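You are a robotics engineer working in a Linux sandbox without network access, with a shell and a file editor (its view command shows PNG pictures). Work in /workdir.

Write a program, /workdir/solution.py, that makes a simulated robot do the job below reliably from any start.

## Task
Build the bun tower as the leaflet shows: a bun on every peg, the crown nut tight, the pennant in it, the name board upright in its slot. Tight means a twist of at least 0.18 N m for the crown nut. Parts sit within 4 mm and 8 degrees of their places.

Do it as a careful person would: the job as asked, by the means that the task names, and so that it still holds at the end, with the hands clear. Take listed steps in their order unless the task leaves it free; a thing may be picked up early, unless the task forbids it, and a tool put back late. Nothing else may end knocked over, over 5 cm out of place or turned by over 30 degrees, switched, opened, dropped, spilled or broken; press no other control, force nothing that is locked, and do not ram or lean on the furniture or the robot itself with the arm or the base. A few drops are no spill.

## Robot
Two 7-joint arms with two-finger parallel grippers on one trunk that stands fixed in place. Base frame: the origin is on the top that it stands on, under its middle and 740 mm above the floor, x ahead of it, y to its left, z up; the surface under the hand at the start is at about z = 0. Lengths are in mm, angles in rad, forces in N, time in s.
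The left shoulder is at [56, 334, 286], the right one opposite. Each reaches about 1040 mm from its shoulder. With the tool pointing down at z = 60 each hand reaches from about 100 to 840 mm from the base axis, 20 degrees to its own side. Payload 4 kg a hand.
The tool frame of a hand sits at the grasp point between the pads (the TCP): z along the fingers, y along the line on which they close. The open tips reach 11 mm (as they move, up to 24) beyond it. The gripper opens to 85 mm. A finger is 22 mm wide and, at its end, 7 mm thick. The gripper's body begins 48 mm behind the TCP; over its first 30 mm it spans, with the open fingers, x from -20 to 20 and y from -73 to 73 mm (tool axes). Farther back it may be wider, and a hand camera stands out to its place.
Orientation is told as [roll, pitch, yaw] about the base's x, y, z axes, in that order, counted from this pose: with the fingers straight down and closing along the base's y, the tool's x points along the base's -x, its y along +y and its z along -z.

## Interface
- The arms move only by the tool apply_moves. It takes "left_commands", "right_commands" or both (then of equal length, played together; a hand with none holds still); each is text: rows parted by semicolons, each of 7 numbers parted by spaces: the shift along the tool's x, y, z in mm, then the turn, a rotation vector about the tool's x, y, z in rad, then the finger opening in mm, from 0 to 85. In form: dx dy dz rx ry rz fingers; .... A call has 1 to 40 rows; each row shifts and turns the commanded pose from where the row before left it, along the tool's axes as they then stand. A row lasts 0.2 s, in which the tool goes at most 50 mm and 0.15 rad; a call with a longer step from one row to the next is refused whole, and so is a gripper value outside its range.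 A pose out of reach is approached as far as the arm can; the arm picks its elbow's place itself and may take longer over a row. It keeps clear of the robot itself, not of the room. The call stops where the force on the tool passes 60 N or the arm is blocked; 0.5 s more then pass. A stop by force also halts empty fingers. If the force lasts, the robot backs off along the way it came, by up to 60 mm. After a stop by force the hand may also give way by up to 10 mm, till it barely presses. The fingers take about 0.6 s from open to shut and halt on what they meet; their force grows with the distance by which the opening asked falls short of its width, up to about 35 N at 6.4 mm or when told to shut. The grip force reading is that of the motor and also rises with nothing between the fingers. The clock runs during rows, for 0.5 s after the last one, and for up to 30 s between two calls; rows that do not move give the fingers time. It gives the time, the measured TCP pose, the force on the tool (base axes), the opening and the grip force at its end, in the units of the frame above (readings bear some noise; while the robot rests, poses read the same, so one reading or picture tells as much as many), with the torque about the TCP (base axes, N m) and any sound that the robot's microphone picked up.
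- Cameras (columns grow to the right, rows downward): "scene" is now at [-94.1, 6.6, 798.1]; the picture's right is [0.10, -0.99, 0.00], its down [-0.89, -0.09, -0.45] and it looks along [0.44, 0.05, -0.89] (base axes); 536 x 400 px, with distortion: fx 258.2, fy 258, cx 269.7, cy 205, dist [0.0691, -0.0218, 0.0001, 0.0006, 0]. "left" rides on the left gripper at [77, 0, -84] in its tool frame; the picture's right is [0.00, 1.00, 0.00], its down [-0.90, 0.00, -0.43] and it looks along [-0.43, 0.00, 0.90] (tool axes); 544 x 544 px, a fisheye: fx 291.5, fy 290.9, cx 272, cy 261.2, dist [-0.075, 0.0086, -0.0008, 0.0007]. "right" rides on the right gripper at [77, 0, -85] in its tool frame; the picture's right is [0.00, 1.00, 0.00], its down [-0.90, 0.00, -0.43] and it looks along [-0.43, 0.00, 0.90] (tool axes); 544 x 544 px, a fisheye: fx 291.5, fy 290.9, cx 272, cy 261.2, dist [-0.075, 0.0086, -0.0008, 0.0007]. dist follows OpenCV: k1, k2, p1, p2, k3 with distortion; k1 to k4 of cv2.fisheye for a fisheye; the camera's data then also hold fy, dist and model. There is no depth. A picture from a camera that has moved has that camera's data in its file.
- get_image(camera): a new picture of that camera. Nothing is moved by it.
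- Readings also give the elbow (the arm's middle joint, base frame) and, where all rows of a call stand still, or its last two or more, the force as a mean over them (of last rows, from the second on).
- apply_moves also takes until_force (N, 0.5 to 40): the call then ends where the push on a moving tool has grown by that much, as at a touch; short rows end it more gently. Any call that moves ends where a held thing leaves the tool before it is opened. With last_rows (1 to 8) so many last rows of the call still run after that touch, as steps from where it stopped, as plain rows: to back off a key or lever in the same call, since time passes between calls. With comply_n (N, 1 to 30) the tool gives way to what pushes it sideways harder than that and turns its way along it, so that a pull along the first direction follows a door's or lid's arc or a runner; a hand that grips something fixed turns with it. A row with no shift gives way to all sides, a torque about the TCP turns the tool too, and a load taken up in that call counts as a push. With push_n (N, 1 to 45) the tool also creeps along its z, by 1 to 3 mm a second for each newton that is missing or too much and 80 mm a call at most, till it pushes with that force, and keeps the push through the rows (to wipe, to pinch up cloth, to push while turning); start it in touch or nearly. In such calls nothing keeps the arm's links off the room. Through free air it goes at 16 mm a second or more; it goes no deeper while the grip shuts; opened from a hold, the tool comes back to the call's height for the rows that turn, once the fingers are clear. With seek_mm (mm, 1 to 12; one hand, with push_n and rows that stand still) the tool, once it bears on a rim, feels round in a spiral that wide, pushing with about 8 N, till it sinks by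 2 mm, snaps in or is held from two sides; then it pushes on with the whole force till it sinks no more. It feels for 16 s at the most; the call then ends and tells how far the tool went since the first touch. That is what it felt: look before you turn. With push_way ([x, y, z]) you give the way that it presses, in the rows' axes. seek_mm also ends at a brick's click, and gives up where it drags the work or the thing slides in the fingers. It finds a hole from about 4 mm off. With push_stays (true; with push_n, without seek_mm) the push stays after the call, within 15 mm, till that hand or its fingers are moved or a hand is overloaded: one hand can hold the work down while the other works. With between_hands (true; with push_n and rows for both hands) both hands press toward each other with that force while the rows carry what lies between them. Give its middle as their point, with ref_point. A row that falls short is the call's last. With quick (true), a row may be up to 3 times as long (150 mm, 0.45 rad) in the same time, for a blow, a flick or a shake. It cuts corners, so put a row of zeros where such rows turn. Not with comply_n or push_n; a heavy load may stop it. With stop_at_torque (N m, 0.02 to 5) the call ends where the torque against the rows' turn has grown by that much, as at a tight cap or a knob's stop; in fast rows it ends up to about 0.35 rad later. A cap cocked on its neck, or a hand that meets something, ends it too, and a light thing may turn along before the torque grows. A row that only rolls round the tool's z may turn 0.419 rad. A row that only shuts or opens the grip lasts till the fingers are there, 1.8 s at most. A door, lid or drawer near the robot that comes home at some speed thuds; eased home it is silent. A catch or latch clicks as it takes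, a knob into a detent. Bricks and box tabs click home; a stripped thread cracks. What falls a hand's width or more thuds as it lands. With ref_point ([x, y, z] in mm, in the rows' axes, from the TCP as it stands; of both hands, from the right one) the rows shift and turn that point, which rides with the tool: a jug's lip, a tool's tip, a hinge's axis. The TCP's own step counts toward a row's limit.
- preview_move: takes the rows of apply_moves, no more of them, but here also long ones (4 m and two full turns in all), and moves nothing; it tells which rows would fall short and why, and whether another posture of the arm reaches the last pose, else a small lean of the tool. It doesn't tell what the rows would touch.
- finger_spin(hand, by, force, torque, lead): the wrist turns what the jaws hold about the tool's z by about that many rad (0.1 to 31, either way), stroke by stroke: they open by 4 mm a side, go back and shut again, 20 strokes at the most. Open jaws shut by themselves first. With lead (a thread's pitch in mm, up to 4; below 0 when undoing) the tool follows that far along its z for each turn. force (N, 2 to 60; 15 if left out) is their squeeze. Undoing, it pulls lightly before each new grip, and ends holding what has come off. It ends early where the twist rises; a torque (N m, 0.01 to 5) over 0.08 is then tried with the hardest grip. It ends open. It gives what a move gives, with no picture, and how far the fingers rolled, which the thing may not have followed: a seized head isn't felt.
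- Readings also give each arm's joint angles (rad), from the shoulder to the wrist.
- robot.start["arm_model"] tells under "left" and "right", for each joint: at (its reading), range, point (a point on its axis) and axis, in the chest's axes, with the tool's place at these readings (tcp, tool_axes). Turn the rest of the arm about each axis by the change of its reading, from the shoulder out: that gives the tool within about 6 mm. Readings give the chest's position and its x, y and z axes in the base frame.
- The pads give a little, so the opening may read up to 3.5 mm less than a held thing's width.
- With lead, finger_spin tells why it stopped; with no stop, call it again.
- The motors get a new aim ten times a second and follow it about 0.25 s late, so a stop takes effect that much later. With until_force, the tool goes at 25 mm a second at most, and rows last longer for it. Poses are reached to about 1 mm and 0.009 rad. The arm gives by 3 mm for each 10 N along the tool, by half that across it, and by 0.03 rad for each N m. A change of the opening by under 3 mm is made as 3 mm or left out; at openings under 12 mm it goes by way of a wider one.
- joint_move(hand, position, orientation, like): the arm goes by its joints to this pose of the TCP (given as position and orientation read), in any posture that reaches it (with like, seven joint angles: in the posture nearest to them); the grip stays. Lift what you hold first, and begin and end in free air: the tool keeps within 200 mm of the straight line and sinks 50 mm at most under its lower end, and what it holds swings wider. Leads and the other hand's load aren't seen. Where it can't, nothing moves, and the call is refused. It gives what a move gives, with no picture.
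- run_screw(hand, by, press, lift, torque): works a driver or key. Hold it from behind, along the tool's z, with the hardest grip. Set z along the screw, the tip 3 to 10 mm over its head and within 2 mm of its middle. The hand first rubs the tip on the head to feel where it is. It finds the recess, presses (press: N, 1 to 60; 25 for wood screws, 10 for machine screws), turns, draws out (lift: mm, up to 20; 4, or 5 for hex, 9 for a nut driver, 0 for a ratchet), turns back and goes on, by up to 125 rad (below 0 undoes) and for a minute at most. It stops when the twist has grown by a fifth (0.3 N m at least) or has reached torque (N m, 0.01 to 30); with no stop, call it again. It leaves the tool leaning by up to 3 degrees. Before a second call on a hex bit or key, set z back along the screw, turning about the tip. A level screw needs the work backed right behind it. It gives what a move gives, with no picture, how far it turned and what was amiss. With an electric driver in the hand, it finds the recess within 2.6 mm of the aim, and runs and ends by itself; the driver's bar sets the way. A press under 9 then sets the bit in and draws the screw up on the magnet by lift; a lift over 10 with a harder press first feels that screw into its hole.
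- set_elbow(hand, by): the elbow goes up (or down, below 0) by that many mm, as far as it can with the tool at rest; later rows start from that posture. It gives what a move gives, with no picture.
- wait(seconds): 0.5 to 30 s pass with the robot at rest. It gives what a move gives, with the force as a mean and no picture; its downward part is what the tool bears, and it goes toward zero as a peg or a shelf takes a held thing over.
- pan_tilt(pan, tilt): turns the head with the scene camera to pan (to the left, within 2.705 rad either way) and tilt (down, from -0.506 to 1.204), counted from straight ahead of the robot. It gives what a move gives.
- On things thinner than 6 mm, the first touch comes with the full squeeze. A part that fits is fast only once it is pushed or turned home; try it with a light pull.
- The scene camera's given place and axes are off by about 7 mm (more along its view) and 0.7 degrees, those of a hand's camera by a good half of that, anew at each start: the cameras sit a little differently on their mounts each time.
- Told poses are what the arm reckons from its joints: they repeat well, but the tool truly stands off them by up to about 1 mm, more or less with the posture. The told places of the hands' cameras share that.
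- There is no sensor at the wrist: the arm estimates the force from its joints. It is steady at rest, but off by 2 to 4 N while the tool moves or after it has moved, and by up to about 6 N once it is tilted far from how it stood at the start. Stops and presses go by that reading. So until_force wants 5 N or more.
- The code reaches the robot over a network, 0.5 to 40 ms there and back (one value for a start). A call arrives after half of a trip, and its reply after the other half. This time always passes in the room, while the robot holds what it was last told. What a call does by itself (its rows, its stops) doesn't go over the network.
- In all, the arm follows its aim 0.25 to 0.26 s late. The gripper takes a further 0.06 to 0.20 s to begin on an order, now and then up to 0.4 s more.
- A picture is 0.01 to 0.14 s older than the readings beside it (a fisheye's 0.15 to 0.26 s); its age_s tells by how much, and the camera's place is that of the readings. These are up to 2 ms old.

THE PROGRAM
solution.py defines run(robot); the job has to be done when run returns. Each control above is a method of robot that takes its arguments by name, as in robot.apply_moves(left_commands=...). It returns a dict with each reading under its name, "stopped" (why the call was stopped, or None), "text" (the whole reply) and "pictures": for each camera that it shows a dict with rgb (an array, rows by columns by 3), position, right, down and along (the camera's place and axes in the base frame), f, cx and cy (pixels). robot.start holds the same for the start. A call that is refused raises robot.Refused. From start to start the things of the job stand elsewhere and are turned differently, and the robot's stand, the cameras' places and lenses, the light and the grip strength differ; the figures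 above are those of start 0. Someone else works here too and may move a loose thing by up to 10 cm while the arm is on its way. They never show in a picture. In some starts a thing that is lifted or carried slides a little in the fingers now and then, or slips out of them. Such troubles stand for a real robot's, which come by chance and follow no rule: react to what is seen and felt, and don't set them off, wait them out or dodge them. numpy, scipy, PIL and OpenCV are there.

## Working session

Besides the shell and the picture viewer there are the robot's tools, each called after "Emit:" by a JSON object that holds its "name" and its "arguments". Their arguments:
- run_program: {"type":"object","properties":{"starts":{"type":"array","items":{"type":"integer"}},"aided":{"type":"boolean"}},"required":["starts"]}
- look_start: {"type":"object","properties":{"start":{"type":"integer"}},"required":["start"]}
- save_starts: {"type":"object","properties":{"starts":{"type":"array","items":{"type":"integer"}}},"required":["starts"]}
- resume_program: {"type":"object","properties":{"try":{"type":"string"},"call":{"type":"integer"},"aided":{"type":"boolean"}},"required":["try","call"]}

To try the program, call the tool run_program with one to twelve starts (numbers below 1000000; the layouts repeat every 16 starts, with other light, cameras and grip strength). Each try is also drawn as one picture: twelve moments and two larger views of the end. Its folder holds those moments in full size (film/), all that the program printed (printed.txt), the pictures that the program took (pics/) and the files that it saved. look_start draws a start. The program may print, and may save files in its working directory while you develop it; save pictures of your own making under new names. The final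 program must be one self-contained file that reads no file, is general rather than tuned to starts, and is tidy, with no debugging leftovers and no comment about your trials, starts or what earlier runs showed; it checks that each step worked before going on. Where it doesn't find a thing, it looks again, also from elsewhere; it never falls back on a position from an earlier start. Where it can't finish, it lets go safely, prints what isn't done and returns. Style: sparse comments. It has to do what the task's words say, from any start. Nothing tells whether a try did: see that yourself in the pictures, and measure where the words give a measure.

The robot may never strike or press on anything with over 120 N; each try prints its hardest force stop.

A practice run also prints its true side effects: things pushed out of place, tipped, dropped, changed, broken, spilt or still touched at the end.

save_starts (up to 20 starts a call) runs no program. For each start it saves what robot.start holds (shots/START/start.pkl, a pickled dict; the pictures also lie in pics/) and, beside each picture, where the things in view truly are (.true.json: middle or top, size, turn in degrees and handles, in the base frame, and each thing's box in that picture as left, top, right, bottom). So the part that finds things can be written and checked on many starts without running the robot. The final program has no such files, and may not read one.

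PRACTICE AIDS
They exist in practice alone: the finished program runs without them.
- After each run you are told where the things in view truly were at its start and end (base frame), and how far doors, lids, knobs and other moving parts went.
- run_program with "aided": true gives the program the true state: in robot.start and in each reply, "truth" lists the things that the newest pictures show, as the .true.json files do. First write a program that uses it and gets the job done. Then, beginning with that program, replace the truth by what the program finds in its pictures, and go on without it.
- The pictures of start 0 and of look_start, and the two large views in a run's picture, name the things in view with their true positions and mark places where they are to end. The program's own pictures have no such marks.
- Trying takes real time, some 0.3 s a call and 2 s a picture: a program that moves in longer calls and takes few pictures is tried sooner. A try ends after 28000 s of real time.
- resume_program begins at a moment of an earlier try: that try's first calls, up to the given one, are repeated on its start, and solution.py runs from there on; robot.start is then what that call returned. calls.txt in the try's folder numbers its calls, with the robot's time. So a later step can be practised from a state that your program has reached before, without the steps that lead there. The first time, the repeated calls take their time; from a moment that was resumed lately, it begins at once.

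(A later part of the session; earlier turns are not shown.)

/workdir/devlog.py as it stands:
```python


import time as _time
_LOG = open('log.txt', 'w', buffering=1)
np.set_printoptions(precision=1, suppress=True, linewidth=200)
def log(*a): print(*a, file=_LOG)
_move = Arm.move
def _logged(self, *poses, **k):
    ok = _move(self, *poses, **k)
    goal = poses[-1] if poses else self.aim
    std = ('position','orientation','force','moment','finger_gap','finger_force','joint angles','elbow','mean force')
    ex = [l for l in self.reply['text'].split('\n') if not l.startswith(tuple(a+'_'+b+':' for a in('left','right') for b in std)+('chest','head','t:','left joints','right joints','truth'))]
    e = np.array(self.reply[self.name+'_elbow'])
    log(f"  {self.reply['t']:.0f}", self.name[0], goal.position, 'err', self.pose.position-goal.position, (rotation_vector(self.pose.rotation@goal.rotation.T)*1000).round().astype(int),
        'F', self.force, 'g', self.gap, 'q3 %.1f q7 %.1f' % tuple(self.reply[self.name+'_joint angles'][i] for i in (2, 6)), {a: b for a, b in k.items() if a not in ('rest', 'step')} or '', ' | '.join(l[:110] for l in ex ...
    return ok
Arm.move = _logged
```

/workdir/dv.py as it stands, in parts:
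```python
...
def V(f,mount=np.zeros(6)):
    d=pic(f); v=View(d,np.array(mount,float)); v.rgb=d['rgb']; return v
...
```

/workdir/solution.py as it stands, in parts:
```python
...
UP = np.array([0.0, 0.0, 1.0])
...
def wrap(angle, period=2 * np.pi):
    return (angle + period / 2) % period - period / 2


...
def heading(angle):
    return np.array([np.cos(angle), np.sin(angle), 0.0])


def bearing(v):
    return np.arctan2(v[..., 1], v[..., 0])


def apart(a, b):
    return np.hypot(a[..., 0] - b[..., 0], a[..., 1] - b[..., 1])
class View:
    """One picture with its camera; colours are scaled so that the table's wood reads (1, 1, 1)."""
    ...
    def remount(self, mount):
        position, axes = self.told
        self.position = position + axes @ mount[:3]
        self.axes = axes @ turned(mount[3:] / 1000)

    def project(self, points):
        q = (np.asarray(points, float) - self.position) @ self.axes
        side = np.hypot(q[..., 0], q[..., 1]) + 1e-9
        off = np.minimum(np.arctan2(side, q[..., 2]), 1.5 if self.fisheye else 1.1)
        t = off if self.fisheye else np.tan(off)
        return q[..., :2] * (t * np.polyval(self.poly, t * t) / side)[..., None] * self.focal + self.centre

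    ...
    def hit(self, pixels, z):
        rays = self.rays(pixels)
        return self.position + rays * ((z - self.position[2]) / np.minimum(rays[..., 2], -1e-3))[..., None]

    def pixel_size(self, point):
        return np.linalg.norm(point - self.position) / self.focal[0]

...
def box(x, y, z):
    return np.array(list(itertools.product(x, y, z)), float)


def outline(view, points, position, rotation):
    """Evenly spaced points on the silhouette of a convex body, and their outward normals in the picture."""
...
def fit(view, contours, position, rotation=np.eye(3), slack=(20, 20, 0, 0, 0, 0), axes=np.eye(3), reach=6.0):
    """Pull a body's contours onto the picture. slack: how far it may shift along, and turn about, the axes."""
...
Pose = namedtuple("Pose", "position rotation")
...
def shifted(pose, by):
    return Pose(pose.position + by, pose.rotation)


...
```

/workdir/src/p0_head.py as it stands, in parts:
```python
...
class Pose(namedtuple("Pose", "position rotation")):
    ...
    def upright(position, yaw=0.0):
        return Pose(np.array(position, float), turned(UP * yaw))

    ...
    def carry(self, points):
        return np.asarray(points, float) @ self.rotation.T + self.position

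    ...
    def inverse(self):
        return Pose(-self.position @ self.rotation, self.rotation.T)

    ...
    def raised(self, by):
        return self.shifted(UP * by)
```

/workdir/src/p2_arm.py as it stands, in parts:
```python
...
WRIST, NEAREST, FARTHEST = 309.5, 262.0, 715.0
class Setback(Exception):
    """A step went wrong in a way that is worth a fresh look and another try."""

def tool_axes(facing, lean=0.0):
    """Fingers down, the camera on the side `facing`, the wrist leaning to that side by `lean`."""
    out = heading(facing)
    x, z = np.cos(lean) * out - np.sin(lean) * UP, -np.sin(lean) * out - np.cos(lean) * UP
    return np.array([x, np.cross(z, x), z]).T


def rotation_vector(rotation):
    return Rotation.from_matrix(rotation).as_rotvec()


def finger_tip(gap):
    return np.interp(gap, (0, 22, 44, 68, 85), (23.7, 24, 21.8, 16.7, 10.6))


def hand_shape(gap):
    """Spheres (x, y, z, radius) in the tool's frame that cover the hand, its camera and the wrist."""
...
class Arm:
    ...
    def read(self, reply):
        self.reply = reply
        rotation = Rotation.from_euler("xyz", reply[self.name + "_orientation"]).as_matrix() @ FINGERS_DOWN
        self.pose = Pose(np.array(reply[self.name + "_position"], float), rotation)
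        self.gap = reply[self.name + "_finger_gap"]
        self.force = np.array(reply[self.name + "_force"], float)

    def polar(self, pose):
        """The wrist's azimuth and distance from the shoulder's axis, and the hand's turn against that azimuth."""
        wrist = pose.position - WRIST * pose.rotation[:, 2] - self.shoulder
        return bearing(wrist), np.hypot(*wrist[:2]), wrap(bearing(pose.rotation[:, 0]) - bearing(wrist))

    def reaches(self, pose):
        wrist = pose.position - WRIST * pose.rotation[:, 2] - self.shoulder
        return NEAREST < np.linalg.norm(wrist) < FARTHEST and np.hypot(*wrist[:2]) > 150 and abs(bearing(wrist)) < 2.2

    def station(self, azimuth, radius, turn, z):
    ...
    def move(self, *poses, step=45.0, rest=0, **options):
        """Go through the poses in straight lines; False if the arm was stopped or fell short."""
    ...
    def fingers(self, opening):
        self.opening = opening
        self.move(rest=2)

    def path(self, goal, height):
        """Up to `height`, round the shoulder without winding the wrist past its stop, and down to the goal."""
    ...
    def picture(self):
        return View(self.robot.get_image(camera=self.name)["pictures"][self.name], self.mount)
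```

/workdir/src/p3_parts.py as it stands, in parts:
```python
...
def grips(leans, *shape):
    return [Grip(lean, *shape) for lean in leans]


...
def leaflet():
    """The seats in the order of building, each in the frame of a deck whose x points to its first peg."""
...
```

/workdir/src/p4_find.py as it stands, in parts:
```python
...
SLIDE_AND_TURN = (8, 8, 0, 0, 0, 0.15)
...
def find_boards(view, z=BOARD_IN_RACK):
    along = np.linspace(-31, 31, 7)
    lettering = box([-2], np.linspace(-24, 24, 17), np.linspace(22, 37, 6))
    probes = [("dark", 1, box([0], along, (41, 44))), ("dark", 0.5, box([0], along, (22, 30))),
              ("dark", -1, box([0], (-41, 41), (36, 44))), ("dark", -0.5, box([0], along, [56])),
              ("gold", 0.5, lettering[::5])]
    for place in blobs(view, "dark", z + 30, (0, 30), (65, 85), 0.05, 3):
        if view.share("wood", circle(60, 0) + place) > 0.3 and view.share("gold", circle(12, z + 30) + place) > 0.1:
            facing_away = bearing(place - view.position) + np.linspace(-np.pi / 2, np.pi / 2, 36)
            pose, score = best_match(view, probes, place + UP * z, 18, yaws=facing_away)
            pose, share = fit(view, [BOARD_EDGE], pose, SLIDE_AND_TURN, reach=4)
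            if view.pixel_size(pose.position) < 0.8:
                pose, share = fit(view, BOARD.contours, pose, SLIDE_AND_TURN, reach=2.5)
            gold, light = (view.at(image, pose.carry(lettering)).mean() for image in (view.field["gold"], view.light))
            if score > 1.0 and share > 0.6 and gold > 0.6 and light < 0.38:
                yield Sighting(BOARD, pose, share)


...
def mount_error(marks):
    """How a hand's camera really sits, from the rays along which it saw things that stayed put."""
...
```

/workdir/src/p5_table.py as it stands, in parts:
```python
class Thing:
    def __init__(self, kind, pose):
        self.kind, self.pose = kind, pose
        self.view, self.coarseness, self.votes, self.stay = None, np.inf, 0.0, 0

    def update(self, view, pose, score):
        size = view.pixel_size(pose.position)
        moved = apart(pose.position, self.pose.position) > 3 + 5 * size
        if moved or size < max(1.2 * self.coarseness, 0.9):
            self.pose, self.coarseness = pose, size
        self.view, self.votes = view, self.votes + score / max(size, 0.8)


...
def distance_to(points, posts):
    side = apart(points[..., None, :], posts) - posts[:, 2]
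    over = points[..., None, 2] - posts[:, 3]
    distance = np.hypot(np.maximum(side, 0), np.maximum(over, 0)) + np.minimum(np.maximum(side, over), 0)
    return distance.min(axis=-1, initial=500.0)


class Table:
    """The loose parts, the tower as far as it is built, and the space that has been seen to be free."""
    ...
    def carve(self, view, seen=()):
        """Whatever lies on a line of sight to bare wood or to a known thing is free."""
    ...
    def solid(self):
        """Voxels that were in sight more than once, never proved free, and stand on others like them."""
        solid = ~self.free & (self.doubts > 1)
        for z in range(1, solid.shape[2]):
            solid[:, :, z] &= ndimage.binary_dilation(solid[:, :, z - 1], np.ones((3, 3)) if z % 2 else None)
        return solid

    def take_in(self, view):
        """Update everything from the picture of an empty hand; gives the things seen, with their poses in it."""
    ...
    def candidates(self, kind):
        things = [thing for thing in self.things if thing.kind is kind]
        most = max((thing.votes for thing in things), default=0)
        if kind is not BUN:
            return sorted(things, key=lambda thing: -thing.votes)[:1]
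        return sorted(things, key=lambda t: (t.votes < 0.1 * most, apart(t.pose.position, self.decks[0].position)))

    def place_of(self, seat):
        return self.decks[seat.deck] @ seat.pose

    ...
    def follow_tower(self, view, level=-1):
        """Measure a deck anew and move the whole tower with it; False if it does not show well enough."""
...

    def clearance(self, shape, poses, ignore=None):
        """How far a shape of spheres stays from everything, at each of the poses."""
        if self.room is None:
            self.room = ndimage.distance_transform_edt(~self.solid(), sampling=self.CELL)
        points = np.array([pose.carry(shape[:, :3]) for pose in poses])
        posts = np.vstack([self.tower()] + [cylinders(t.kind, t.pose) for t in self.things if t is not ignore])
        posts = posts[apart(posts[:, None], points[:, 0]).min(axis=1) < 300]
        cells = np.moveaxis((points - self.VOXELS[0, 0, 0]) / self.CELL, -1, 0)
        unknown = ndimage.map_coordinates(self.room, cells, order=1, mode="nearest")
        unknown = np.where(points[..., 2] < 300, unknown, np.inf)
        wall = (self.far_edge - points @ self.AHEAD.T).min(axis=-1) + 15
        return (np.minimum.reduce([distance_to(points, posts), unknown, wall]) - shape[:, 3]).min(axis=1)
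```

View /workdir/v/a.png

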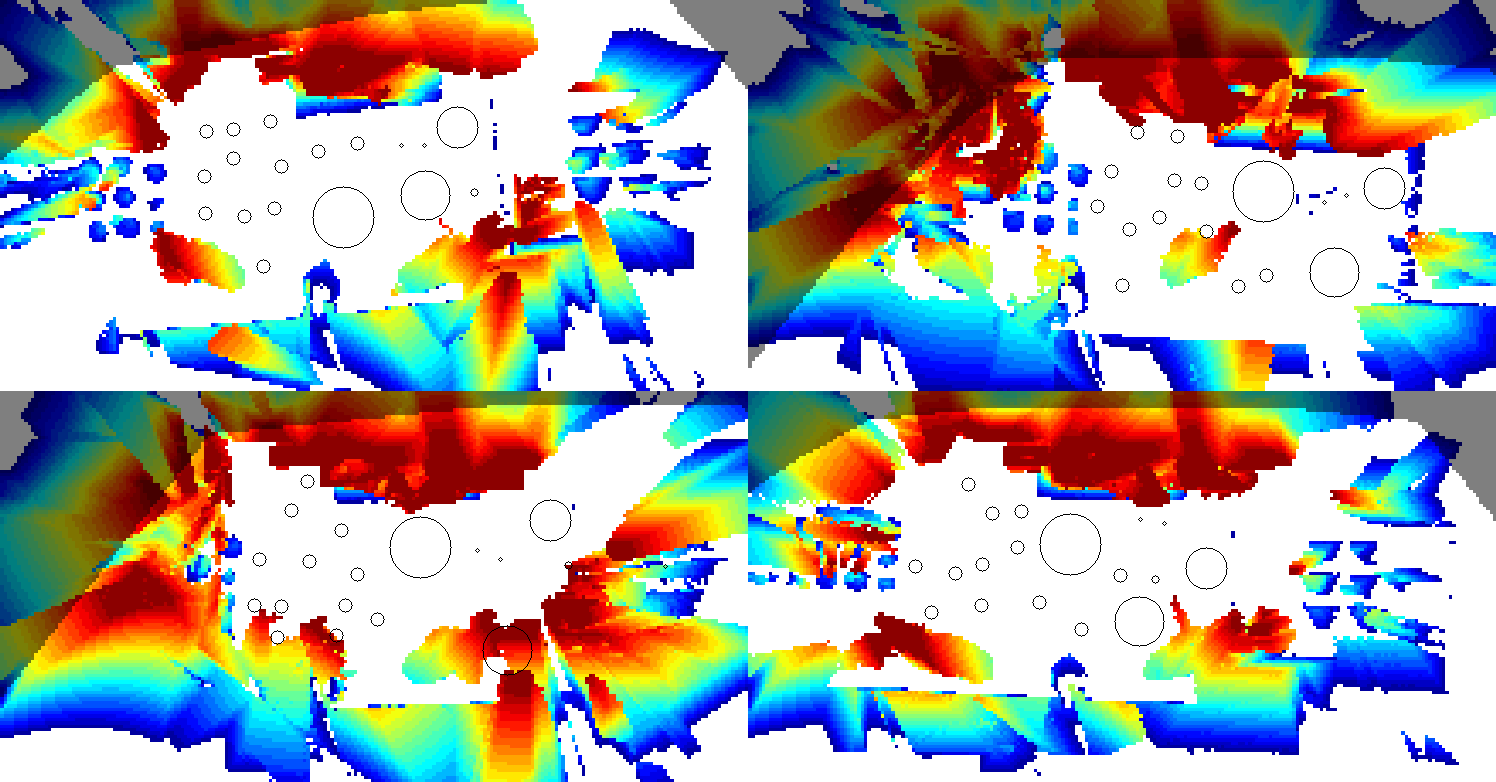

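```bash
cd /workdir && python3 - <<'E'
s=open('src/p5_table.py').read()
s=s.replace('''class Thing:
    def __init__(self, kind, pose):
        self.kind, self.pose = kind, pose
        self.view, self.coarseness, self.votes, self.stay = None, np.inf, 0.0, 0
''','''class Thing:
    serials = itertools.count()

    def __init__(self, kind, pose):
        self.kind, self.pose, self.serial = kind, pose, next(self.serials)
        self.view, self.coarseness, self.votes = None, np.inf, 0.0
''')
s=s.replace('''            solid[:, :, z] &= ndimage.binary_dilation(solid[:, :, z - 1], np.ones((3, 3)) if z % 2 else None)
''','''            overhang = (np.ones((1, 1)), np.ones((3, 3)), None)[z % 3]
            solid[:, :, z] &= ndimage.binary_dilation(solid[:, :, z - 1], overhang)
''')
s=s.replace("def clearance(self, shape, poses, ignore=None):","def clearance(self, shape, poses, ignore=None, floor=0.0):")
s=s.replace("posts = posts[apart(posts[:, None], points[:, 0]).min(axis=1) < 300]","posts = posts[(posts[:, 3] > floor + 1) & (apart(posts[:, None], points[:, 0]).min(axis=1) < 300)]")
open('src/p5_table.py','w').write(s)
s=open('src/p2_arm.py').read()
s=s.replace('''    def reaches(self, pose):
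        wrist = pose.position - WRIST * pose.rotation[:, 2] - self.shoulder
        return NEAREST < np.linalg.norm(wrist) < FARTHEST and np.hypot(*wrist[:2]) > 150 and abs(bearing(wrist)) < 2.2
''','''    def spare_reach(self, pose):
        wrist = pose.position - WRIST * pose.rotation[:, 2] - self.shoulder
        stretch = np.linalg.norm(wrist)
        return min(stretch - NEAREST, FARTHEST - stretch, np.hypot(*wrist[:2]) - 150, 200 * (2.2 - abs(bearing(wrist))))
''')
s=s.replace('''        return View(self.robot.get_image(camera=self.name)["pictures"][self.name], self.mount)
''','''        return View(self.robot.get_image(camera=self.name)["pictures"][self.name], self.mount)

    def calibrate(self, view, seen):
        for thing, pose in seen:
            if thing.kind.turns > 2:
                point = pose.position + UP * thing.kind.contours[0].points[:, 2].max()
                blur = np.hypot(0.4, 0.3 * view.pixel_size(point))
                self.marks.append((thing.serial, *view.told, (point - view.position) @ view.axes, point[2], blur))
        if self.marks:
            self.mount = mount_error(self.marks)
''')
open('src/p2_arm.py','w').write(s)
E
cat > src/p6_plan.py <<'E'
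Pick = namedtuple("Pick", "effort thing arm grip facing")
HOVER, LOOK_UNDER, LIFT = 70.0, 45.0, 60.0


def headings(count):
    return np.arange(count) * 2 * np.pi / count


def backed(pose, by):
    return pose.shifted(-by * pose.rotation[:, 2])


def grasp(part, grip, facing):
    """The tool's pose for a grip on an upright part."""
    rotation, tip = tool_axes(facing, grip.lean), finger_tip(grip.width)
    offset = UP * grip.height - rotation[:, 2] * (tip - grip.depth)
    lowest = offset[2] - tip * np.cos(grip.lean) - 11 * abs(np.sin(grip.lean))
    return Pose(part.position + offset + UP * max(grip.floor - lowest, 0), rotation)


def part_shape(kind):
    """Small spheres that fill a part's outline."""
    grid = box(*2 * [range(-84, 85, 14)], (4, 18, 32, 46))
    return np.c_[grid, np.full(len(grid), 6)][distance_to(grid, np.array(kind.body, float)) < 2]


class Planner:
    def __init__(self, table, arms):
        self.table, self.arms, self.failures = table, arms, []

    def effort(self, arm, shape, poses, **options):
        """How awkward it is to go through the poses; infinite if they cannot be used."""
        spare = min(arm.spare_reach(pose) for pose in poses)
        room = self.table.clearance(shape, poses, **options).min() if spare > 0 else 0
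        if room < 1:
            return np.inf
        turn = abs(arm.polar(poses[0])[2])
        failed = sum(who is arm and np.linalg.norm(where.position - poses[0].position) < 130
                     and np.linalg.norm(rotation_vector(where.rotation.T @ poses[0].rotation)) < 0.5
                     for who, where in self.failures)
        return 12 / (room + 2) + 0.15 * turn + 5 * max(turn - 2.5, 0) + max(1 - spare / 50, 0) ** 2 + 3 * failed

    def picking(self, arm, thing, tool):
        poses = [tool, backed(tool, HOVER / 2), backed(tool, HOVER), tool.raised(LIFT)]
        return self.effort(arm, hand_shape(thing.kind.opening), poses, ignore=thing, floor=thing.pose.position[2])

    def seating(self, arm, seat, tool):
        kind = seat.kind
        if kind is NUT and (tool.rotation[2, 2] > -0.98 or abs(arm.polar(tool)[2]) > 1.6):
            return np.inf
        poses = [tool, backed(tool, HOVER / 2), backed(tool, HOVER), tool.raised(kind.entry / 2),
                 tool.raised(kind.entry + LOOK_UNDER)]
        return self.effort(arm, hand_shape(kind.opening), poses, floor=self.table.place_of(seat).position[2])

    def pick(self, thing, seat):
        """The easiest way to take a thing so that it can be seated; failing that, to take it at all."""
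        kind, target = thing.kind, self.table.place_of(seat)
        period, options = FACINGS // kind.turns, []
        for arm, (rank, grip) in itertools.product(self.arms, enumerate(kind.grips)):
            if 0.3 * rank > min((option.effort for option in options), default=np.inf) - 1.5:
                continue
            turns = range(0, FACINGS, FACINGS // 2 if kind is BOARD else 1)
            facings = headings(FACINGS)
            picks = {k: self.picking(arm, thing, grasp(thing.pose, grip, thing.pose.yaw + facings[k])) for k in turns}
            if min(picks.values()) < np.inf:
                seats = {k: self.seating(arm, seat, grasp(target, grip, target.yaw + facings[k])) for k in turns}
                for k in turns:
                    seated = min(seats[j] for j in turns if (j - k) % period == 0)
                    effort = picks[k] + min(seated, RELAY if kind.turns > 2 else np.inf) + 0.3 * rank
                    options.append(Pick(effort, thing, arm, grip, thing.pose.yaw + facings[k]))
        return min((option for option in options if option.effort < np.inf), key=lambda o: o.effort, default=None)

    def turn_to_seat(self, load, seat):
        """Which of its equal headings a held part is best seated in."""
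        tools = {turn: load.tool_for(self.table.place_of(seat), turn) for turn in headings(seat.kind.turns)}
        efforts = {turn: self.seating(load.arm, seat, tool) for turn, tool in tools.items()}
        best = min(efforts, key=efforts.get)
        return best if efforts[best] < RELAY else None

    def spare_place(self, load, seat):
        """A tool pose that sets a held part down on bare table, from where it can be taken to its seat."""
        arm, kind, radius = load.arm, load.kind, load.kind.body[0][2]
        bare = ndimage.binary_erosion(self.table.free[:, :, 0], iterations=int(radius / self.table.CELL) + 3)
        spots = self.table.VOXELS[::3, ::3, 0][bare[::3, ::3]] * (1, 1, 0)
        ball = np.array([(0, 0, 10, radius + 30)])
        spots = spots[self.table.clearance(ball, [Pose.upright(spot) for spot in spots]) > 0]
        target = self.table.place_of(seat).position
        taker = min(self.arms, key=lambda other: apart(other.shoulder, target))
        handy = abs(apart(spots, taker.shoulder) - 450) + abs(apart(spots, arm.shoulder) - 450)
        for spot in spots[np.argsort(handy + 0.5 * apart(spots, arm.pose.position))][:40:2]:
            thing = Thing(kind, Pose.upright(spot))
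            tools = [load.tool_for(thing.pose, turn) for turn in headings(12)]
            efforts = [self.picking(arm, thing, tool) for tool in tools]
            onward = min(efforts) < np.inf and self.pick(thing, seat)
            if onward and onward.effort < RELAY:
                return tools[np.argmin(efforts)]
        return None

    def viewpoint(self, arms, place, distance, facing):
        """An arm and a pose from which its camera looks at a place, from about the side `facing`."""
        options = []
        for arm, aside, lean in itertools.product(arms, (0, 0.5, -0.5), (0, 0.3, -0.3, 0.55)):
            pose = backed(Pose(place, tool_axes(facing + aside, lean)), distance)
            options.append((self.effort(arm, hand_shape(85), [pose]) + abs(aside) + 2 * abs(lean), arm, pose))
        effort, arm, pose = min(options, key=lambda option: option[0])
        return (arm, pose) if effort < 6 else None

    def route(self, arm, shape, goal):
        """The lowest path to the goal that keeps well clear of everything."""
        routes = []
        lowest = max(arm.aim.position[2], goal.position[2])
        for height in np.arange(lowest, max(lowest + 1, 420), 25):
            poses = arm.path(goal, height)
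            ends = [Pose(position, pose.rotation) for pose, other in ((poses[0], arm.aim), (poses[-2], goal))
                    for position in np.linspace(pose.position, other.position, 8, endpoint=False)]
            across, vertical = (self.table.clearance(shape, part) for part in (poses[:-1], ends))
            lack = max(24 - across.min(), 0) + 3 * max(-vertical.min(), 0)
            routes.append((lack + 0.01 * height, poses))
            if not lack:
                break
        return min(routes, key=lambda route: route[0])[1]


E
sed -i 's/^HOVER, LOOK_UNDER, LIFT = 70.0, 45.0, 60.0/HOVER, LOOK_UNDER, LIFT = 70.0, 45.0, 60.0\nRELAY = 12.0  # the effort of setting a part down on the way and taking it anew/' src/p6_plan.py
cat > src/p7_job.py <<'E'
class Load:
    """A part in a hand; `hold` is its pose in the tool's frame."""

    def __init__(self, arm, thing, width):
        self.arm, self.kind, self.origin, self.width = arm, thing.kind, thing.pose, width
        view = arm.picture()
        centred = thing.pose.shifted(-arm.pose.rotation[:, 1] * (arm.pose.inverse() @ thing.pose).position[1])
        turn = 0.05 * (self.kind.turns < 3)
        pose, _ = fit(view, self.kind.contours, centred, (2, 2, 0, 0, 0, turn), reach=2.5)
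        self.first = self.hold = arm.pose.inverse() @ pose
        self.bias = self.measure(view)[0].inverse() @ self.hold

    def measure(self, view):
        tool = self.arm.pose
        pose, share = fit(view, self.kind.contours, tool @ self.hold, (5, 0.7, 5, 0.02, 0.15, 0.02), tool.rotation,
                          pivot=self.kind.grips[0].height, reach=4)
        return tool.inverse() @ pose, share

    def follow(self, view):
        """Take up any slide in the fingers; False if the part no longer sits where it can be seated."""
        seen, share = self.measure(view)
        change = self.hold.inverse() @ seen @ self.bias
        note("in hand", change.position, rotation_vector(change.rotation) * 1000, round(share, 2))
        if share > 0.4 and (np.linalg.norm(change.position) > 1.2 or change.tilt > 0.03):
            self.hold = seen @ self.bias
        return share > 0.4

    def tool_for(self, place, turn):
        return place @ Pose.upright((0, 0, 0), turn) @ self.hold.inverse()

    def shape(self):
        part = part_shape(self.kind)
        return np.vstack([hand_shape(self.width), np.c_[self.hold.carry(part[:, :3]), part[:, 3]]])


class Builder:
    # (azimuth, distance from the shoulder, turn of the hand), mirrored for the left arm
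    STATIONS = {"left": [(0.65, 430, -2.3), (0.15, 500, 0), (-0.2, 380, 2.2)],
                "right": [(0.9, 420, 2.2), (0.55, 520, 0.3), (0, 380, -2), (-0.55, 500, 0), (-1.2, 450, 0)]}
    MORE_STATIONS = [(azimuth, radius, turn) for radius, turn in ((560, 1.6), (300, 0), (560, -1.6), (400, 2.6))
                     for azimuth in (-1.5, -1.0, -0.5, 0, 0.5, 1.0, 1.4)]

    def __init__(self, robot):
        self.robot = robot
        self.arms = [Arm(robot, "left"), Arm(robot, "right")]
        self.table = Table()
        self.planner = Planner(self.table, self.arms)
        self.load = self.lost = None
        self.parked = set()

    def build(self):
        self.survey()
        for seat in leaflet():
            self.fill(seat)

    def fill(self, seat):
        for _ in range(12):
            try:
                if not self.load:
                    self.fetch(seat)
                return self.install(seat)
            except Setback as setback:
                print(f"{seat.kind.name}: {setback}")
                self.check_load()
        raise Unfinished(f"the {seat.kind.name} could not be seated")

    # Moving and looking

    def travel(self, arm, goal):
        for other in self.arms:
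            if other is not arm and other not in self.parked:
                self.park(other)
        self.parked.discard(arm)
        self.go(arm, goal)

    def go(self, arm, goal):
        shape = self.load.shape() if self.load and self.load.arm is arm else hand_shape(arm.opening)
        if not arm.move(*self.planner.route(arm, shape, goal), rest=2):
            if not self.load or self.holds():
                self.planner.failures.append((arm, goal))
            raise Setback(f"the {arm.name} arm stopped on its way")

    def park(self, arm):
        poses = [arm.station(azimuth, 380, 1.0, 360) for azimuth in (-1.3, -1.6, -1.9)]
        self.go(arm, next((pose for pose in poses if self.is_open(pose)), poses[-1]))
        self.parked.add(arm)

    def is_open(self, pose):
        return self.table.clearance(hand_shape(85), [pose])[0] > 15

    def look(self, arm):
        view = arm.picture()
        arm.calibrate(view, self.table.take_in(view))
        return view

    def visit(self, arm, pose):
        """Look from a pose; None if it cannot be reached."""
        try:
            arm.opening = 85.0
            self.travel(arm, pose)
        except Setback:
            return None
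        return self.look(arm)

    def inspect(self, place, distance, arms=None):
        """Look at a place from three sides in turn."""
        for side in (0.0, 2.1, -2.1):
            nearest = min(arms or self.arms, key=lambda arm: apart(arm.shoulder, place))
            found = self.planner.viewpoint(arms or self.arms, place, distance, bearing(place - nearest.shoulder) + side)
            view = found and self.visit(*found)
            if view:
                yield view

    def survey(self):
        pictures = self.robot.start["pictures"]
        scene = View(pictures["scene"])
        self.table.carve(scene)
        views = [(arm, View(pictures[arm.name])) for arm in self.arms]
        for arm, view in views:
            arm.calibrate(view, self.table.take_in(view))
            arm.move(arm.aim.raised(max(340 - arm.aim.position[2], 0)))
        for arm in self.arms:
            for station in self.STATIONS[arm.name]:
                pose = arm.station(*station, 335)
                views.append((arm, self.is_open(pose) and self.visit(arm, pose)))
            buns = [thing.pose.position for thing in self.table.things if thing.kind is BUN]
            if buns:
                handy = arm.shoulder + 430 * heading(0.5 * arm.inward)
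                views += [(arm, view) for view in self.inspect(min(buns, key=lambda p: apart(p, handy)), 150, [arm])]

        # Start afresh, now that it is known how the cameras sit.
        self.table = self.planner.table = Table()
        self.table.carve(scene)
        mounts = {arm: arm.mount for arm in self.arms}
        for arm in self.arms:
            arm.marks.clear()
        for arm, view in views:
            if view:
                view.remount(mounts[arm])
                arm.calibrate(view, self.table.take_in(view))
        base = self.search(BASE)[0]
        self.table.things.remove(base)
        self.table.decks.append(base.pose)

    def search(self, kind):
        """The loose things of a kind; if none is known, look where one was lost, then all over the table."""
        def looks():
            yield
            if self.lost is not None:
                yield from self.inspect(self.lost, 220)
            for arm in reversed(self.arms):
                for station in self.MORE_STATIONS:
                    pose = arm.station(*station, 310)
                    if self.is_open(pose):
                        yield self.visit(arm, pose)

        for _ in looks():
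            if self.table.candidates(kind):
                return self.table.candidates(kind)
        raise Unfinished(f"no {kind.name} is to be found")

    # Taking a part

    def fetch(self, seat):
        things = self.search(seat.kind)
        picks = []
        for thing in things[:4]:
            picks += filter(None, [self.planner.pick(thing, seat)])
            if picks and picks[-1].effort < 4:
                break
        if not picks or min(pick.effort for pick in picks) > RELAY and not things[0].inspected:
            things[0].inspected = True
            for place in (things[0].pose.position, self.table.decks[0].position):
                list(self.inspect(place, 360))
            raise Setback("no good way to take it was seen")
        self.take(min(picks, key=lambda pick: pick.effort))

    def take(self, pick):
        _, thing, arm, grip, facing = pick
        note("take", thing.kind.name, thing.pose.position, arm.name, grip.lean, round(wrap(facing), 2), round(pick.effort, 1))
        arm.opening = thing.kind.opening
        planned = grasp(thing.pose, grip, facing)
        self.travel(arm, backed(planned, HOVER))
        if self.look(arm) is not thing.view:
            self.table.things = [other for other in self.table.things if other is not thing]
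            self.lost = thing.pose.position
            raise Setback("it is not where it was")
        goal = grasp(thing.pose, grip, thing.pose.yaw + np.pi if thing.kind is BOARD else facing)
        if apart(goal.position, planned.position) > 12 or self.planner.picking(arm, thing, goal) == np.inf:
            raise Setback("it has to be taken another way")
        reached = arm.move(backed(goal, HOVER - 10), goal, step=5, until_force=9)
        if reached:
            arm.fingers(0)
        if not reached or abs(arm.gap - grip.width) > 3:
            arm.fingers(thing.kind.opening)
            arm.move(backed(arm.pose, HOVER))
            self.planner.failures.append((arm, goal))
            raise Setback("the fingers did not close on it")
        self.table.things.remove(thing)
        self.load = Load(arm, thing, arm.gap)
        if not arm.move(arm.aim.raised(5), arm.aim.raised(20), arm.aim.raised(LIFT), step=15) or not self.holds():
            raise Setback("it did not come up")

    def holds(self):
        return self.load.arm.gap > self.load.width - 5

    def check_load(self):
        if self.load:
            arm = self.load.arm
            arm.move(rest=3)
            if not self.holds():
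                self.lost, self.load = arm.pose.position * (1, 1, 0), None
                arm.fingers(60)
                list(self.inspect(self.lost, 220))

    # Seating a part

    def install(self, seat):
        load, arm, kind = self.load, self.load.arm, seat.kind
        turn = self.planner.turn_to_seat(load, seat)
        if turn is None:
            self.set_aside(seat)
            raise Setback("it was set down to be taken another way")
        planned = load.tool_for(self.table.place_of(seat), turn)
        note("install", kind.name, seat.peg, self.table.place_of(seat).position)
        self.travel(arm, planned.raised(kind.entry + LOOK_UNDER))
        view = arm.picture()
        if not load.follow(view):
            self.set_aside(seat)
            raise Setback("it had shifted in the fingers")
        ok = self.table.follow_tower(view, seat.deck)
        if kind is BOARD:
            self.table.follow_slot(view)
        goal = load.tool_for(self.table.place_of(seat), turn)
        note("tower", ok, self.table.decks[seat.deck].position, np.degrees(self.table.decks[seat.deck].yaw).round(1), goal.position - planned.position)
        if np.linalg.norm(goal.position - planned.position) > 10:
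            raise Setback("its seat is not where it was")
        self.insert(goal)
        self.let_go(retreat=kind is not NUT)
        if kind is NUT:
            self.tighten(arm)
        self.confirm(arm, seat)

    def lower(self, arm, goal, entry):
        """Straight down till the part bears, slowly where it enters and where it lands; gives the height left."""
        heights, height = [], arm.aim.position[2] - goal.position[2]
        while height > -3:
            height -= 5 if 12 < height < entry - 6 or height > entry + 10 else 2
            heights.append(height)
        if heights:
            arm.move(*(Pose(np.r_[arm.aim.position[:2], goal.position[2] + z], arm.aim.rotation) for z in heights),
                     until_force=6)
        return arm.pose.position[2] - goal.position[2]

    def insert(self, goal):
        load, arm, entry = self.load, self.load.arm, self.load.kind.entry
        above = goal.raised(entry + 8)
        arm.move(above, step=12, rest=1)
        miss = (arm.pose @ load.hold).position - (above @ load.hold).position
        arm.move(above.shifted(-0.8 * miss * (1, 1, 0)).raised(-2))
        for attempt in range(3):
            left = self.lower(arm, goal, entry)
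            note("left", round(left, 1))
            if not self.holds():
                raise Setback("it left the fingers")
            if left < (1.5 if load.kind is NUT else 3.5) and (attempt or load.kind is not NUT):
                return
            arm.move(rest=2, push_n=6, seek_mm=4, push_way=list(-UP @ arm.aim.rotation))
        arm.move(arm.pose.raised(entry + LOOK_UNDER - left), step=15)
        raise Setback("it did not go in")

    def let_go(self, retreat=True):
        arm, opening = self.load.arm, self.load.kind.opening
        self.load = None
        arm.fingers(opening)
        if retreat:
            arm.move(backed(arm.aim, 10), backed(arm.aim, HOVER), step=20, rest=2)

    def set_aside(self, seat):
        load, arm = self.load, self.load.arm
        goal = self.planner.spare_place(load, seat) if load.kind.turns > 2 else load.origin @ load.hold.inverse()
        if goal is None:
            raise Unfinished(f"there is no room to set the {load.kind.name} down")
        self.travel(arm, goal.raised(30))
        self.lower(arm, goal.raised(-6), 0)
        self.lost = (arm.pose @ load.hold).position * (1, 1, 0)
        self.let_go()
        self.look(arm)

    def tighten(self, arm):
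        axis = self.table.decks[2].position
        for _ in range(8):
            facing = bearing(arm.pose.rotation[:, 0])
            arm.move(Pose(np.r_[axis[:2], arm.pose.position[2]], tool_axes(facing)), step=3, rest=1)
            arm.read(self.robot.finger_spin(hand=arm.name, by=12.6, force=30, torque=0.3, lead=1.25))
            arm.aim, arm.opening = arm.pose, arm.gap
            note("spin", arm.pose.position, arm.reply["stopped"], arm.reply.get("fingers rolled"))
            if "twist" in (arm.reply["stopped"] or ""):
                break
        arm.fingers(NUT.opening)
        arm.move(backed(arm.aim, 10), backed(arm.aim, HOVER), step=20, rest=2)

    def confirm(self, arm, seat):
        place = self.table.place_of(seat)
        if seat.kind is NUT:
            place = place.raised(NUT_TIGHT - NUT_LOOSE)
        self.table.built.append(seat)
        if seat.kind in (WIDE, SMALL):
            self.table.decks.append(place)
        view = self.look(arm)
        pose, share = fit(view, seat.kind.contours, place, (3, 3, 0, 0, 0, 0), reach=4)
        note("confirm", pose.position - place.position, round(share, 2), np.degrees([d.yaw for d in self.table.decks]))

    def finish(self):
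        for arm in self.arms:
            self.park(arm)


def run(robot):
    builder = Builder(robot)
    try:
        builder.build()
        print("The bun tower is built.")
    except Unfinished as reason:
        print(f"Not done: {reason}.")
    builder.finish()
E
python3 - <<'E'
s=open('/workdir/src/p2_arm.py').read()
s=s.replace('''def tool_axes''','''class Unfinished(Exception):
    """The job cannot be completed."""


def tool_axes''',1)
open('/workdir/src/p2_arm.py','w').write(s)
s=open('/workdir/src/p5_table.py').read()
s=s.replace("self.view, self.coarseness, self.votes = None, np.inf, 0.0","self.view, self.coarseness, self.votes, self.inspected = None, np.inf, 0.0, False")
s=s.replace('''    def clearance(self''','''    def follow_slot(self, view):
        pose, share = fit(view, [SLOT], self.decks[0], (1.5, 1.5, 0, 0, 0, 0.05), reach=4)
        if share > 0.4:
            self.decks[0] = pose

    def clearance(self''')
open('/workdir/src/p5_table.py','w').write(s)
s=open('/workdir/devlog.py').read()
s+='''def note(*a): log(*[np.round(x,1) if isinstance(x,np.ndarray) else x for x in a])
def print(*a, **k):
    import builtins
    builtins.print(*a, **k)
    if not k: builtins.print('##', *a, file=_LOG)
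_look = Builder.look
def _lk(self, arm):
    v = _look(self, arm)
    log('  look', arm.name[0], arm.mount, ' '.join(f'{t.kind.name[:3]}({t.pose.position[0]:.1f},{t.pose.position[1]:.1f})' for t in self.table.things if t.view is v and t.kind is not BUN), sum(t.kind is BUN for t in self.table.things))
    return v
Builder.look = _lk
'''
open('/workdir/devlog.py','w').write(s)
E
cat > mk.sh <<'E'
#!/bin/sh
cd /workdir; cat src/p*.py devlog.py > solution.py; python3 -m pyflakes solution.py 2>/dev/null | head; python3 -c "import ast;ast.parse(open('solution.py').read())"; wc -l solution.py
E
chmod +x mk.sh; ./mk.sh
cat > t15.py <<'E'
from dv import *
import time,sys
def note(*a): pass
class R: pass
for n in (3,15,9,6):
    r=R(); r.start=pickle.load(open(f'shots/{n}/start.pkl','rb'))
    B=Builder(r); A={a.name:a for a in B.arms}
    fs=sorted(glob.glob(f'runs/014_start{n}/pics/*t.png')); vs=[(A[f[:-4].split('_')[-1]],V(f)) for f in fs]
    for a,v in vs: a.calibrate(v,B.table.take_in(v))
    T=B.table=B.planner.table=Table(); T.carve(V(f'runs/014_start{n}/pics/000_scene'))
    for a,v in vs: v.remount(a.mount); T.take_in(v)
    b=T.candidates(BASE)[0]; T.things.remove(b); T.decks.append(b.pose)
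    out=[];t=time.time()
    for seat in leaflet():
        c=T.candidates(seat.kind)
        p=c and B.planner.pick(c[0],seat)
        out.append(f'{seat.kind.name[:3]}:'+(f'{p.arm.name[0]}{p.grip.lean}/{p.effort:.1f}' if p else 'none' if c else 'unseen'))
        if c: T.things.remove(c[0])
        T.built.append(seat)
        if seat.kind in (WIDE,SMALL): T.decks.append(T.place_of(seat))
    print(n,' '.join(out),round(time.time()-t,1))
E
python3 t15.py
```

```text
1228 solution.py
3 bun:l0.25/1.0 bun:l0/0.9 bun:l0/1.0 bun:l0/0.8 bun:r0.25/1.8 wid:r0.45/1.3 bun:r0/1.1 bun:l0/1.3 bun:l0/1.2 bun:r0.25/1.5 sma:r0/0.9 bun:l0/1.0 bun:l0/1.3 bun:l0/0.7 cro:r0.3/12.5 pen:r0/1.1 nam:l0.35/3.6 0.7
15 bun:r0.25/1.5 bun:r0.45/2.9 bun:r0.25/2.1 bun:r0.25/1.1 bun:r0.45/1.6 wid:r0.45/1.3 bun:r0.25/1.5 bun:r0.45/3.6 bun:r0/1.3 bun:r0.25/2.0 sma:r0/0.8 bun:r0/1.0 bun:r0/1.2 bun:r0.25/2.1 cro:unseen pen:r0/1.1 nam:r0.1/2.8 1.4
9 bun:r0.25/2.0 bun:l0/1.0 bun:l0/1.1 bun:r0/1.6 bun:r0/0.9 wid:r0.45/1.8 bun:l0.25/1.6 bun:r0.25/1.7 bun:r0/1.1 bun:r0/1.4 sma:r0/0.8 bun:r0/1.5 bun:r0.25/1.4 bun:r0/1.4 cro:r0/1.4 pen:r0/1.0 nam:none 1.2
6 bun:l0/0.9 bun:l0/1.1 bun:l0/1.3 bun:l0/1.0 bun:l0/0.9 wid:l0.45/1.5 bun:l0/1.2 bun:l0/1.5 bun:r0/1.2 bun:l0/1.1 sma:r0/1.1 bun:l0.25/1.2 bun:r0.25/2.2 bun:l0/1.2 cro:l0/0.7 pen:r0/1.1 nam:l0.2/1.7 0.6
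```

```bash
cd /workdir && wc -l src/*.py && python3 - <<'E'
s=open('src/p6_plan.py').read()
s=s.replace("RELAY if kind.turns > 2 else np.inf)","np.inf if kind is PENNANT else RELAY)")
a=s.index("        target = self.table.place_of(seat).position\n        taker"); b=s.index("    def viewpoint")
s=s[:a]+'''        strain = sum(np.maximum(abs(apart(spots, other.shoulder) - 450) - 100, 0) for other in self.arms)
        options = []
        for spot in spots[np.argsort(strain + 0.4 * apart(spots, arm.pose.position))][:120:3]:
            things = [Thing(kind, Pose.upright(spot, turn)) for turn in headings(12)]
            efforts = [self.picking(arm, thing, load.tool_for(thing.pose)) for thing in things]
            for k in np.argsort(efforts)[:12 if kind is BOARD else 1]:
                onward = efforts[k] < np.inf and self.pick(things[k], seat)
                if onward and onward.effort < RELAY:
                    options.append((efforts[k] + onward.effort, load.tool_for(things[k].pose)))
            if len(options) > 8:
                break
        return min(options, key=lambda option: option[0])[1] if options else None

'''+s[b:]
open('src/p6_plan.py','w').write(s)
s=open('src/p7_job.py').read()
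s=s.replace("def tool_for(self, place, turn):","def tool_for(self, place, turn=0.0):")
s=s.replace("goal = self.planner.spare_place(load, seat) if load.kind.turns > 2 else load.origin @ load.hold.inverse()","goal = load.tool_for(load.origin) if load.kind is PENNANT else self.planner.spare_place(load, seat)")
s=s.replace("self.lower(arm, goal.raised(-6), 0)","self.lower(arm, goal, 0)")
open('src/p7_job.py','w').write(s)
s=open('src/p4_find.py').read()
s=s.replace('''                pose, share = fit(view, BOARD.contours, pose, SLIDE_AND_TURN, reach=2.5)
''','''                lowered = Pose(view.hit(view.project(pose.position + 30 * UP), 30) - 30 * UP, pose.rotation)
                pose, share = max((fit(view, BOARD.contours, guess, SLIDE_AND_TURN, reach=2.5)
                                   for guess in (pose, lowered)), key=lambda fitted: fitted[1])
''')
open('src/p4_find.py','w').write(s)
E
./mk.sh
```

```text
   66 src/p0_head.py
  171 src/p1_vision.py
  138 src/p2_arm.py
   64 src/p3_parts.py
  164 src/p4_find.py
  147 src/p5_table.py
  124 src/p6_plan.py
  326 src/p7_job.py
 1200 total
1231 solution.py
```

Emit:
{"name": "run_program", "arguments": {"starts": [0,9]}}

```text
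start 0: the program crashed; ended at 330 s after 155 calls; force stops 0; side effects: none; picture: runs/015_start0/film.png
truly, at the start (base frame, mm): bun tower base middle [384.0, -12.0, 92.0], turned -85.0 degrees; wide tower tier middle [315.0, -244.0, 26.0], turned -62.0 degrees; small tower tier middle [580.0, -403.0, 26.0], turned 44.0 degrees; model bun middle [341.0, 328.0, 16.0], turned -162.0 degrees; model bun middle [217.0, 109.0, 16.0], turned -27.0 degrees; model bun middle [265.0, 371.0, 16.0], turned -176.0 degrees; model bun middle [337.0, 140.0, 16.0], turned 77.0 degrees; model bun middle [195.0, 417.0, 16.0], turned 80.0 degrees; model bun middle [455.0, 193.0, 16.0], turned -79.0 degrees; model bun middle [339.0, 252.0, 16.0], turned -21.0 degrees; model bun middle [219.0, 287.0, 16.0], turned -28.0 degrees; model bun middle [216.0, -65.0, 16.0], turned 177.0 degrees; model bun middle [433.0, 272.0, 16.0], turned -22.0 degrees; model bun middle [570.0, 419.0, 16.0], turned 172.0 degrees; model bun middle [536.0, 237.0, 16.0], turned -3.0 degrees; pennant middle [494.0, -254.0, 43.0], turned 4.0 degrees
truly, at the end (base frame, mm): bun tower base middle [384.0, -13.0, 92.0], turned -85.0 degrees; wide tower tier middle [394.0, -12.0, 96.0], turned -113.0 degrees; small tower tier middle [580.0, -403.0, 26.0], turned 44.0 degrees; model bun middle [341.0, 328.0, 16.0], turned -162.0 degrees; model bun middle [357.0, 50.0, 40.0], turned 19.0 degrees; model bun middle [265.0, 371.0, 16.0], turned -176.0 degrees; model bun middle [459.0, -7.0, 40.0], turned 75.0 degrees; model bun middle [195.0, 417.0, 16.0], turned 80.0 degrees; model bun middle [332.0, -17.0, 40.0], turned 174.0 degrees; model bun middle [380.0, -76.0, 40.0], turned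 -68.0 degrees; model bun middle [219.0, 287.0, 16.0], turned -28.0 degrees; model bun middle [409.0, 50.0, 40.0], turned 97.0 degrees; model bun middle [433.0, 272.0, 16.0], turned -22.0 degrees; model bun middle [570.0, 419.0, 16.0], turned 172.0 degrees; model bun middle [536.0, 237.0, 16.0], turned -3.0 degrees; pennant middle [494.0, -254.0, 43.0], turned 4.0 degrees
bun: its seat is not where it was
bun: its seat is not where it was
bun: its seat is not where it was
bun: its seat is not where it was
bun: its seat is not where it was
bun: the right arm stopped on its way
bun: the right arm stopped on its way
bun: the right arm stopped on its way
bun: the right arm stopped on its way
bun: the right arm stopped on its way
bun: the right arm stopped on its way
bun: the right arm stopped on its way
bun: the right arm stopped on its way
bun: the right arm stopped on its way
bun: the right arm stopped on its way
bun: the right arm stopped on its way
bun: the right arm stopped on its way
Not done: the bun could not be seated.
Traceback (most recent call last):
  File "solution.py", line 1203, in run
    builder.finish()
    ~~~~~~~~~~~~~~^^
  File "solution.py", line 1193, in finish
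    self.park(arm)
    ~~~~~~~~~^^^^^
  File "solution.py", line 962, in park
    self.go(arm, next((pose for pose in poses if self.is_open(pose)), poses[-1]))
    ~~~~~~~^^^^^^^^^^^^^^^^^^^^^^^^^^^^^^^^^^^^^^^^^^^^^^^^^^^^^^^^^^^^^^^^^^^^^^
  File "solution.py", line 958, in go
    raise Setback(f"the {arm.name} arm stopped on its way")
<run_path>.Setback: the right arm stopped on its way

start 9: the program ran to its end; ended at 565 s after 162 calls; force stops 0; side effects: bt bun0 is still touched; picture: runs/015_start9/film.png
truly, at the start (base frame, mm): bun tower base middle [374.0, -291.0, 92.0], turned -94.0 degrees; wide tower tier middle [83.0, -549.0, 26.0], turned 47.0 degrees; small tower tier middle [464.0, -673.0, 26.0], turned -155.0 degrees; model bun middle [174.0, -164.0, 16.0], turned 135.0 degrees; model bun middle [305.0, -106.0, 16.0], turned -2.0 degrees; model bun middle [120.0, 128.0, 16.0], turned -81.0 degrees; model bun middle [211.0, 116.0, 16.0], turned -117.0 degrees; model bun middle [348.0, 180.0, 16.0], turned -130.0 degrees; model bun middle [343.0, 33.0, 16.0], turned -164.0 degrees; model bun middle [434.0, -60.0, 16.0], turned -60.0 degrees; model bun middle [215.0, 194.0, 16.0], turned -162.0 degrees; model bun middle [580.0, 41.0, 16.0], turned -130.0 degrees; model bun middle [126.0, -44.0, 16.0], turned -26.0 degrees; model bun middle [213.0, -71.0, 16.0], turned 52.0 degrees; model bun middle [494.0, 87.0, 16.0], turned 66.0 degrees; pennant middle [369.0, -533.0, 43.0], turned -25.0 degrees
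truly, at the end (base frame, mm): bun tower base middle [311.0, -234.0, 92.0], turned -101.0 degrees; wide tower tier middle [83.0, -549.0, 26.0], turned 47.0 degrees; small tower tier middle [464.0, -673.0, 26.0], turned -155.0 degrees; model bun middle [50.0, 710.0, 354.0], turned -108.0 degrees; model bun middle [383.0, -248.0, 40.0], turned -136.0 degrees; model bun middle [120.0, 128.0, 16.0], turned -81.0 degrees; model bun middle [211.0, 116.0, 16.0], turned -117.0 degrees; model bun middle [348.0, 180.0, 16.0], turned -130.0 degrees; model bun middle [343.0, 33.0, 16.0], turned -164.0 degrees; model bun middle [352.0, -180.0, 40.0], turned -90.0 degrees; model bun middle [215.0, 194.0, 16.0], turned -162.0 degrees; model bun middle [580.0, 41.0, 16.0], turned -130.0 degrees; model bun middle [126.0, -44.0, 16.0], turned -26.0 degrees; model bun middle [213.0, -71.0, 16.0], turned 52.0 degrees; model bun middle [494.0, 87.0, 16.0], turned 66.0 degrees; pennant middle [369.0, -533.0, 43.0], turned -25.0 degrees
bun: it did not go in
bun: its seat is not where it was
bun: it did not go in
bun: its seat is not where it was
bun: it did not go in
bun: it did not go in
bun: its seat is not where it was
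bun: it did not go in
bun: its seat is not where it was
bun: it did not go in
bun: its seat is not where it was
bun: its seat is not where it was
Not done: the bun could not be seated.
```

```bash
cd /workdir && grep -n -v "^  [0-9]" runs/015_start0/log.txt | cut -c1-150 | sed -n '14,100p' | grep -v look
```

```text
33:take bun [336.2 140.3   0. ] left 0 -0.79 0.8
40:install bun 0 [459.   -5.2  24. ]
42:in hand [ 0.  -0.1  0.8] [-2.  -1.3  0. ] 0.9
43:tower True [394.  -11.1   0. ] 4.0 [-0.6 -1.5  0. ]
47:left 6.5
50:left -0.5
54:confirm [-0.4  0.7  0. ] 1.0 [5.7]
55:take bun [216.8 -65.4   0. ] left 0 0.0 1.1
61:install bun 1 [407.9  51.4  24. ]
63:in hand [0.2 0.1 0.4] [-1.  -5.3  0. ] 1.0
64:tower True [394.1 -11.4   0. ] 5.0 [0.7 0.1 0. ]
68:left -0.3
72:confirm [-0.  -0.3  0. ] 1.0 [5.1]
73:take bun [217.5 109.2   0. ] right 0 1.31 1.0
80:install bun 2 [338.5  21.8  24. ]
82:in hand [-0.1  0.3  0.2] [ 3.2 -3.4 -0. ] 1.0
83:tower True [394.1 -11.3   0. ] -6.0 [ 7.7 10.2 -0. ]
84:## bun: its seat is not where it was
86:install bun 2 [346.1  31.9  24. ]
88:in hand [-0.1  0.5  0.3] [ 5.7 -3.3 -0. ] 1.0
89:tower True [393.9 -11.4   0. ] 4.8 [-7.4 -9.9  0. ]
90:## bun: its seat is not where it was
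92:install bun 2 [338.8  22.   24. ]
94:in hand [-0.1  0.4  0. ] [ 2.4 -2.7 -0. ] 1.0
95:tower True [393.9 -11.1   0. ] -6.3 [ 7.5 10.4  0. ]
96:## bun: its seat is not where it was
98:install bun 2 [346.3  32.3  24. ]
100:in hand [ 0.1  0.2 -0. ] [ 4.8 -2.5 -0. ] 1.0
101:tower True [394.3 -11.3   0. ] -17.3 [9.5 8.2 0. ]
102:## bun: its seat is not where it was
104:install bun 2 [355.7  40.5  24. ]
106:in hand [-0.2  0.4 -0. ] [ 3.4 -3.9 -0. ] 1.0
107:tower True [393.7 -11.3   0. ] -28.1 [9.9 6.3 0. ]
108:## bun: its seat is not where it was
110:install bun 2 [365.6  46.7  24. ]
112:in hand [-0.1  0.6  0.1] [ 2.7 -3.5 -0. ] 1.0
113:tower True [393.9 -11.3   0. ] -28.1 [0.2 0.  0. ]
117:left 20.1
120:left 8.1
123:left 0.4
127:confirm [1.6 5.2 0. ] 0.24 [-31.4]
128:take bun [455.2 193.6   0. ] left 0 -0.52 1.2
135:install bun 3 [330.3 -17.1  24. ]
137:in hand [-0.4  0.3 -0. ] [-0.2 -0.7 -0. ] 1.0
138:tower True [395.  -11.1   0. ] -31.4 [0.4 0.9 0. ]
142:left 0.3
146:confirm [ 1.2 -0.8  0. ] 1.0 [-31.4]
147:take bun [338.8 251.6   0. ] left 0 -1.05 1.4
153:install bun 4 [380.  -74.3  24. ]
155:in hand [-0.  -0.  -0.1] [-0.8 -1.2 -0. ] 1.0
156:tower True [394.8 -11.9   0. ] -31.4 [-0.2 -0.4  0. ]
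160:left -0.2
164:confirm [-0.5 -1.1  0. ] 1.0 [-31.4]
165:take wide tier [ 314.9 -244.1    0. ] right 0.45 1.81 1.3
172:install wide tier None [394.2 -12.   70. ]
174:in hand [ 0.3 -0.9 -0.4] [-1.2  0.8 -0.5] 0.8
175:tower True [394.2 -12.    0. ] -31.4 [0. 0. 0.]
179:left 0.1
183:confirm [-0.3  0.6  0. ] 0.94 [-31.4  22. ]
184:take bun [535.6 236.5   0. ] left 0 0.0 1.6
186:## bun: the right arm stopped on its way
187:take bun [535.6 236.5   0. ] left 0 0.0 1.6
189:## bun: the right arm stopped on its way
190:take bun [535.6 236.5   0. ] left 0 0.0 1.6
192:## bun: the right arm stopped on its way
193:take bun [535.6 236.5   0. ] left 0 0.0 1.6
195:## bun: the right arm stopped on its way
196:take bun [535.6 236.5   0. ] left 0 0.0 1.6
198:## bun: the right arm stopped on its way
199:take bun [535.6 236.5   0. ] left 0 0.0 1.6
201:## bun: the right arm stopped on its way
202:take bun [535.6 236.5   0. ] left 0 0.0 1.6
204:## bun: the right arm stopped on its way
205:take bun [535.6 236.5   0. ] left 0 0.0 1.6
```

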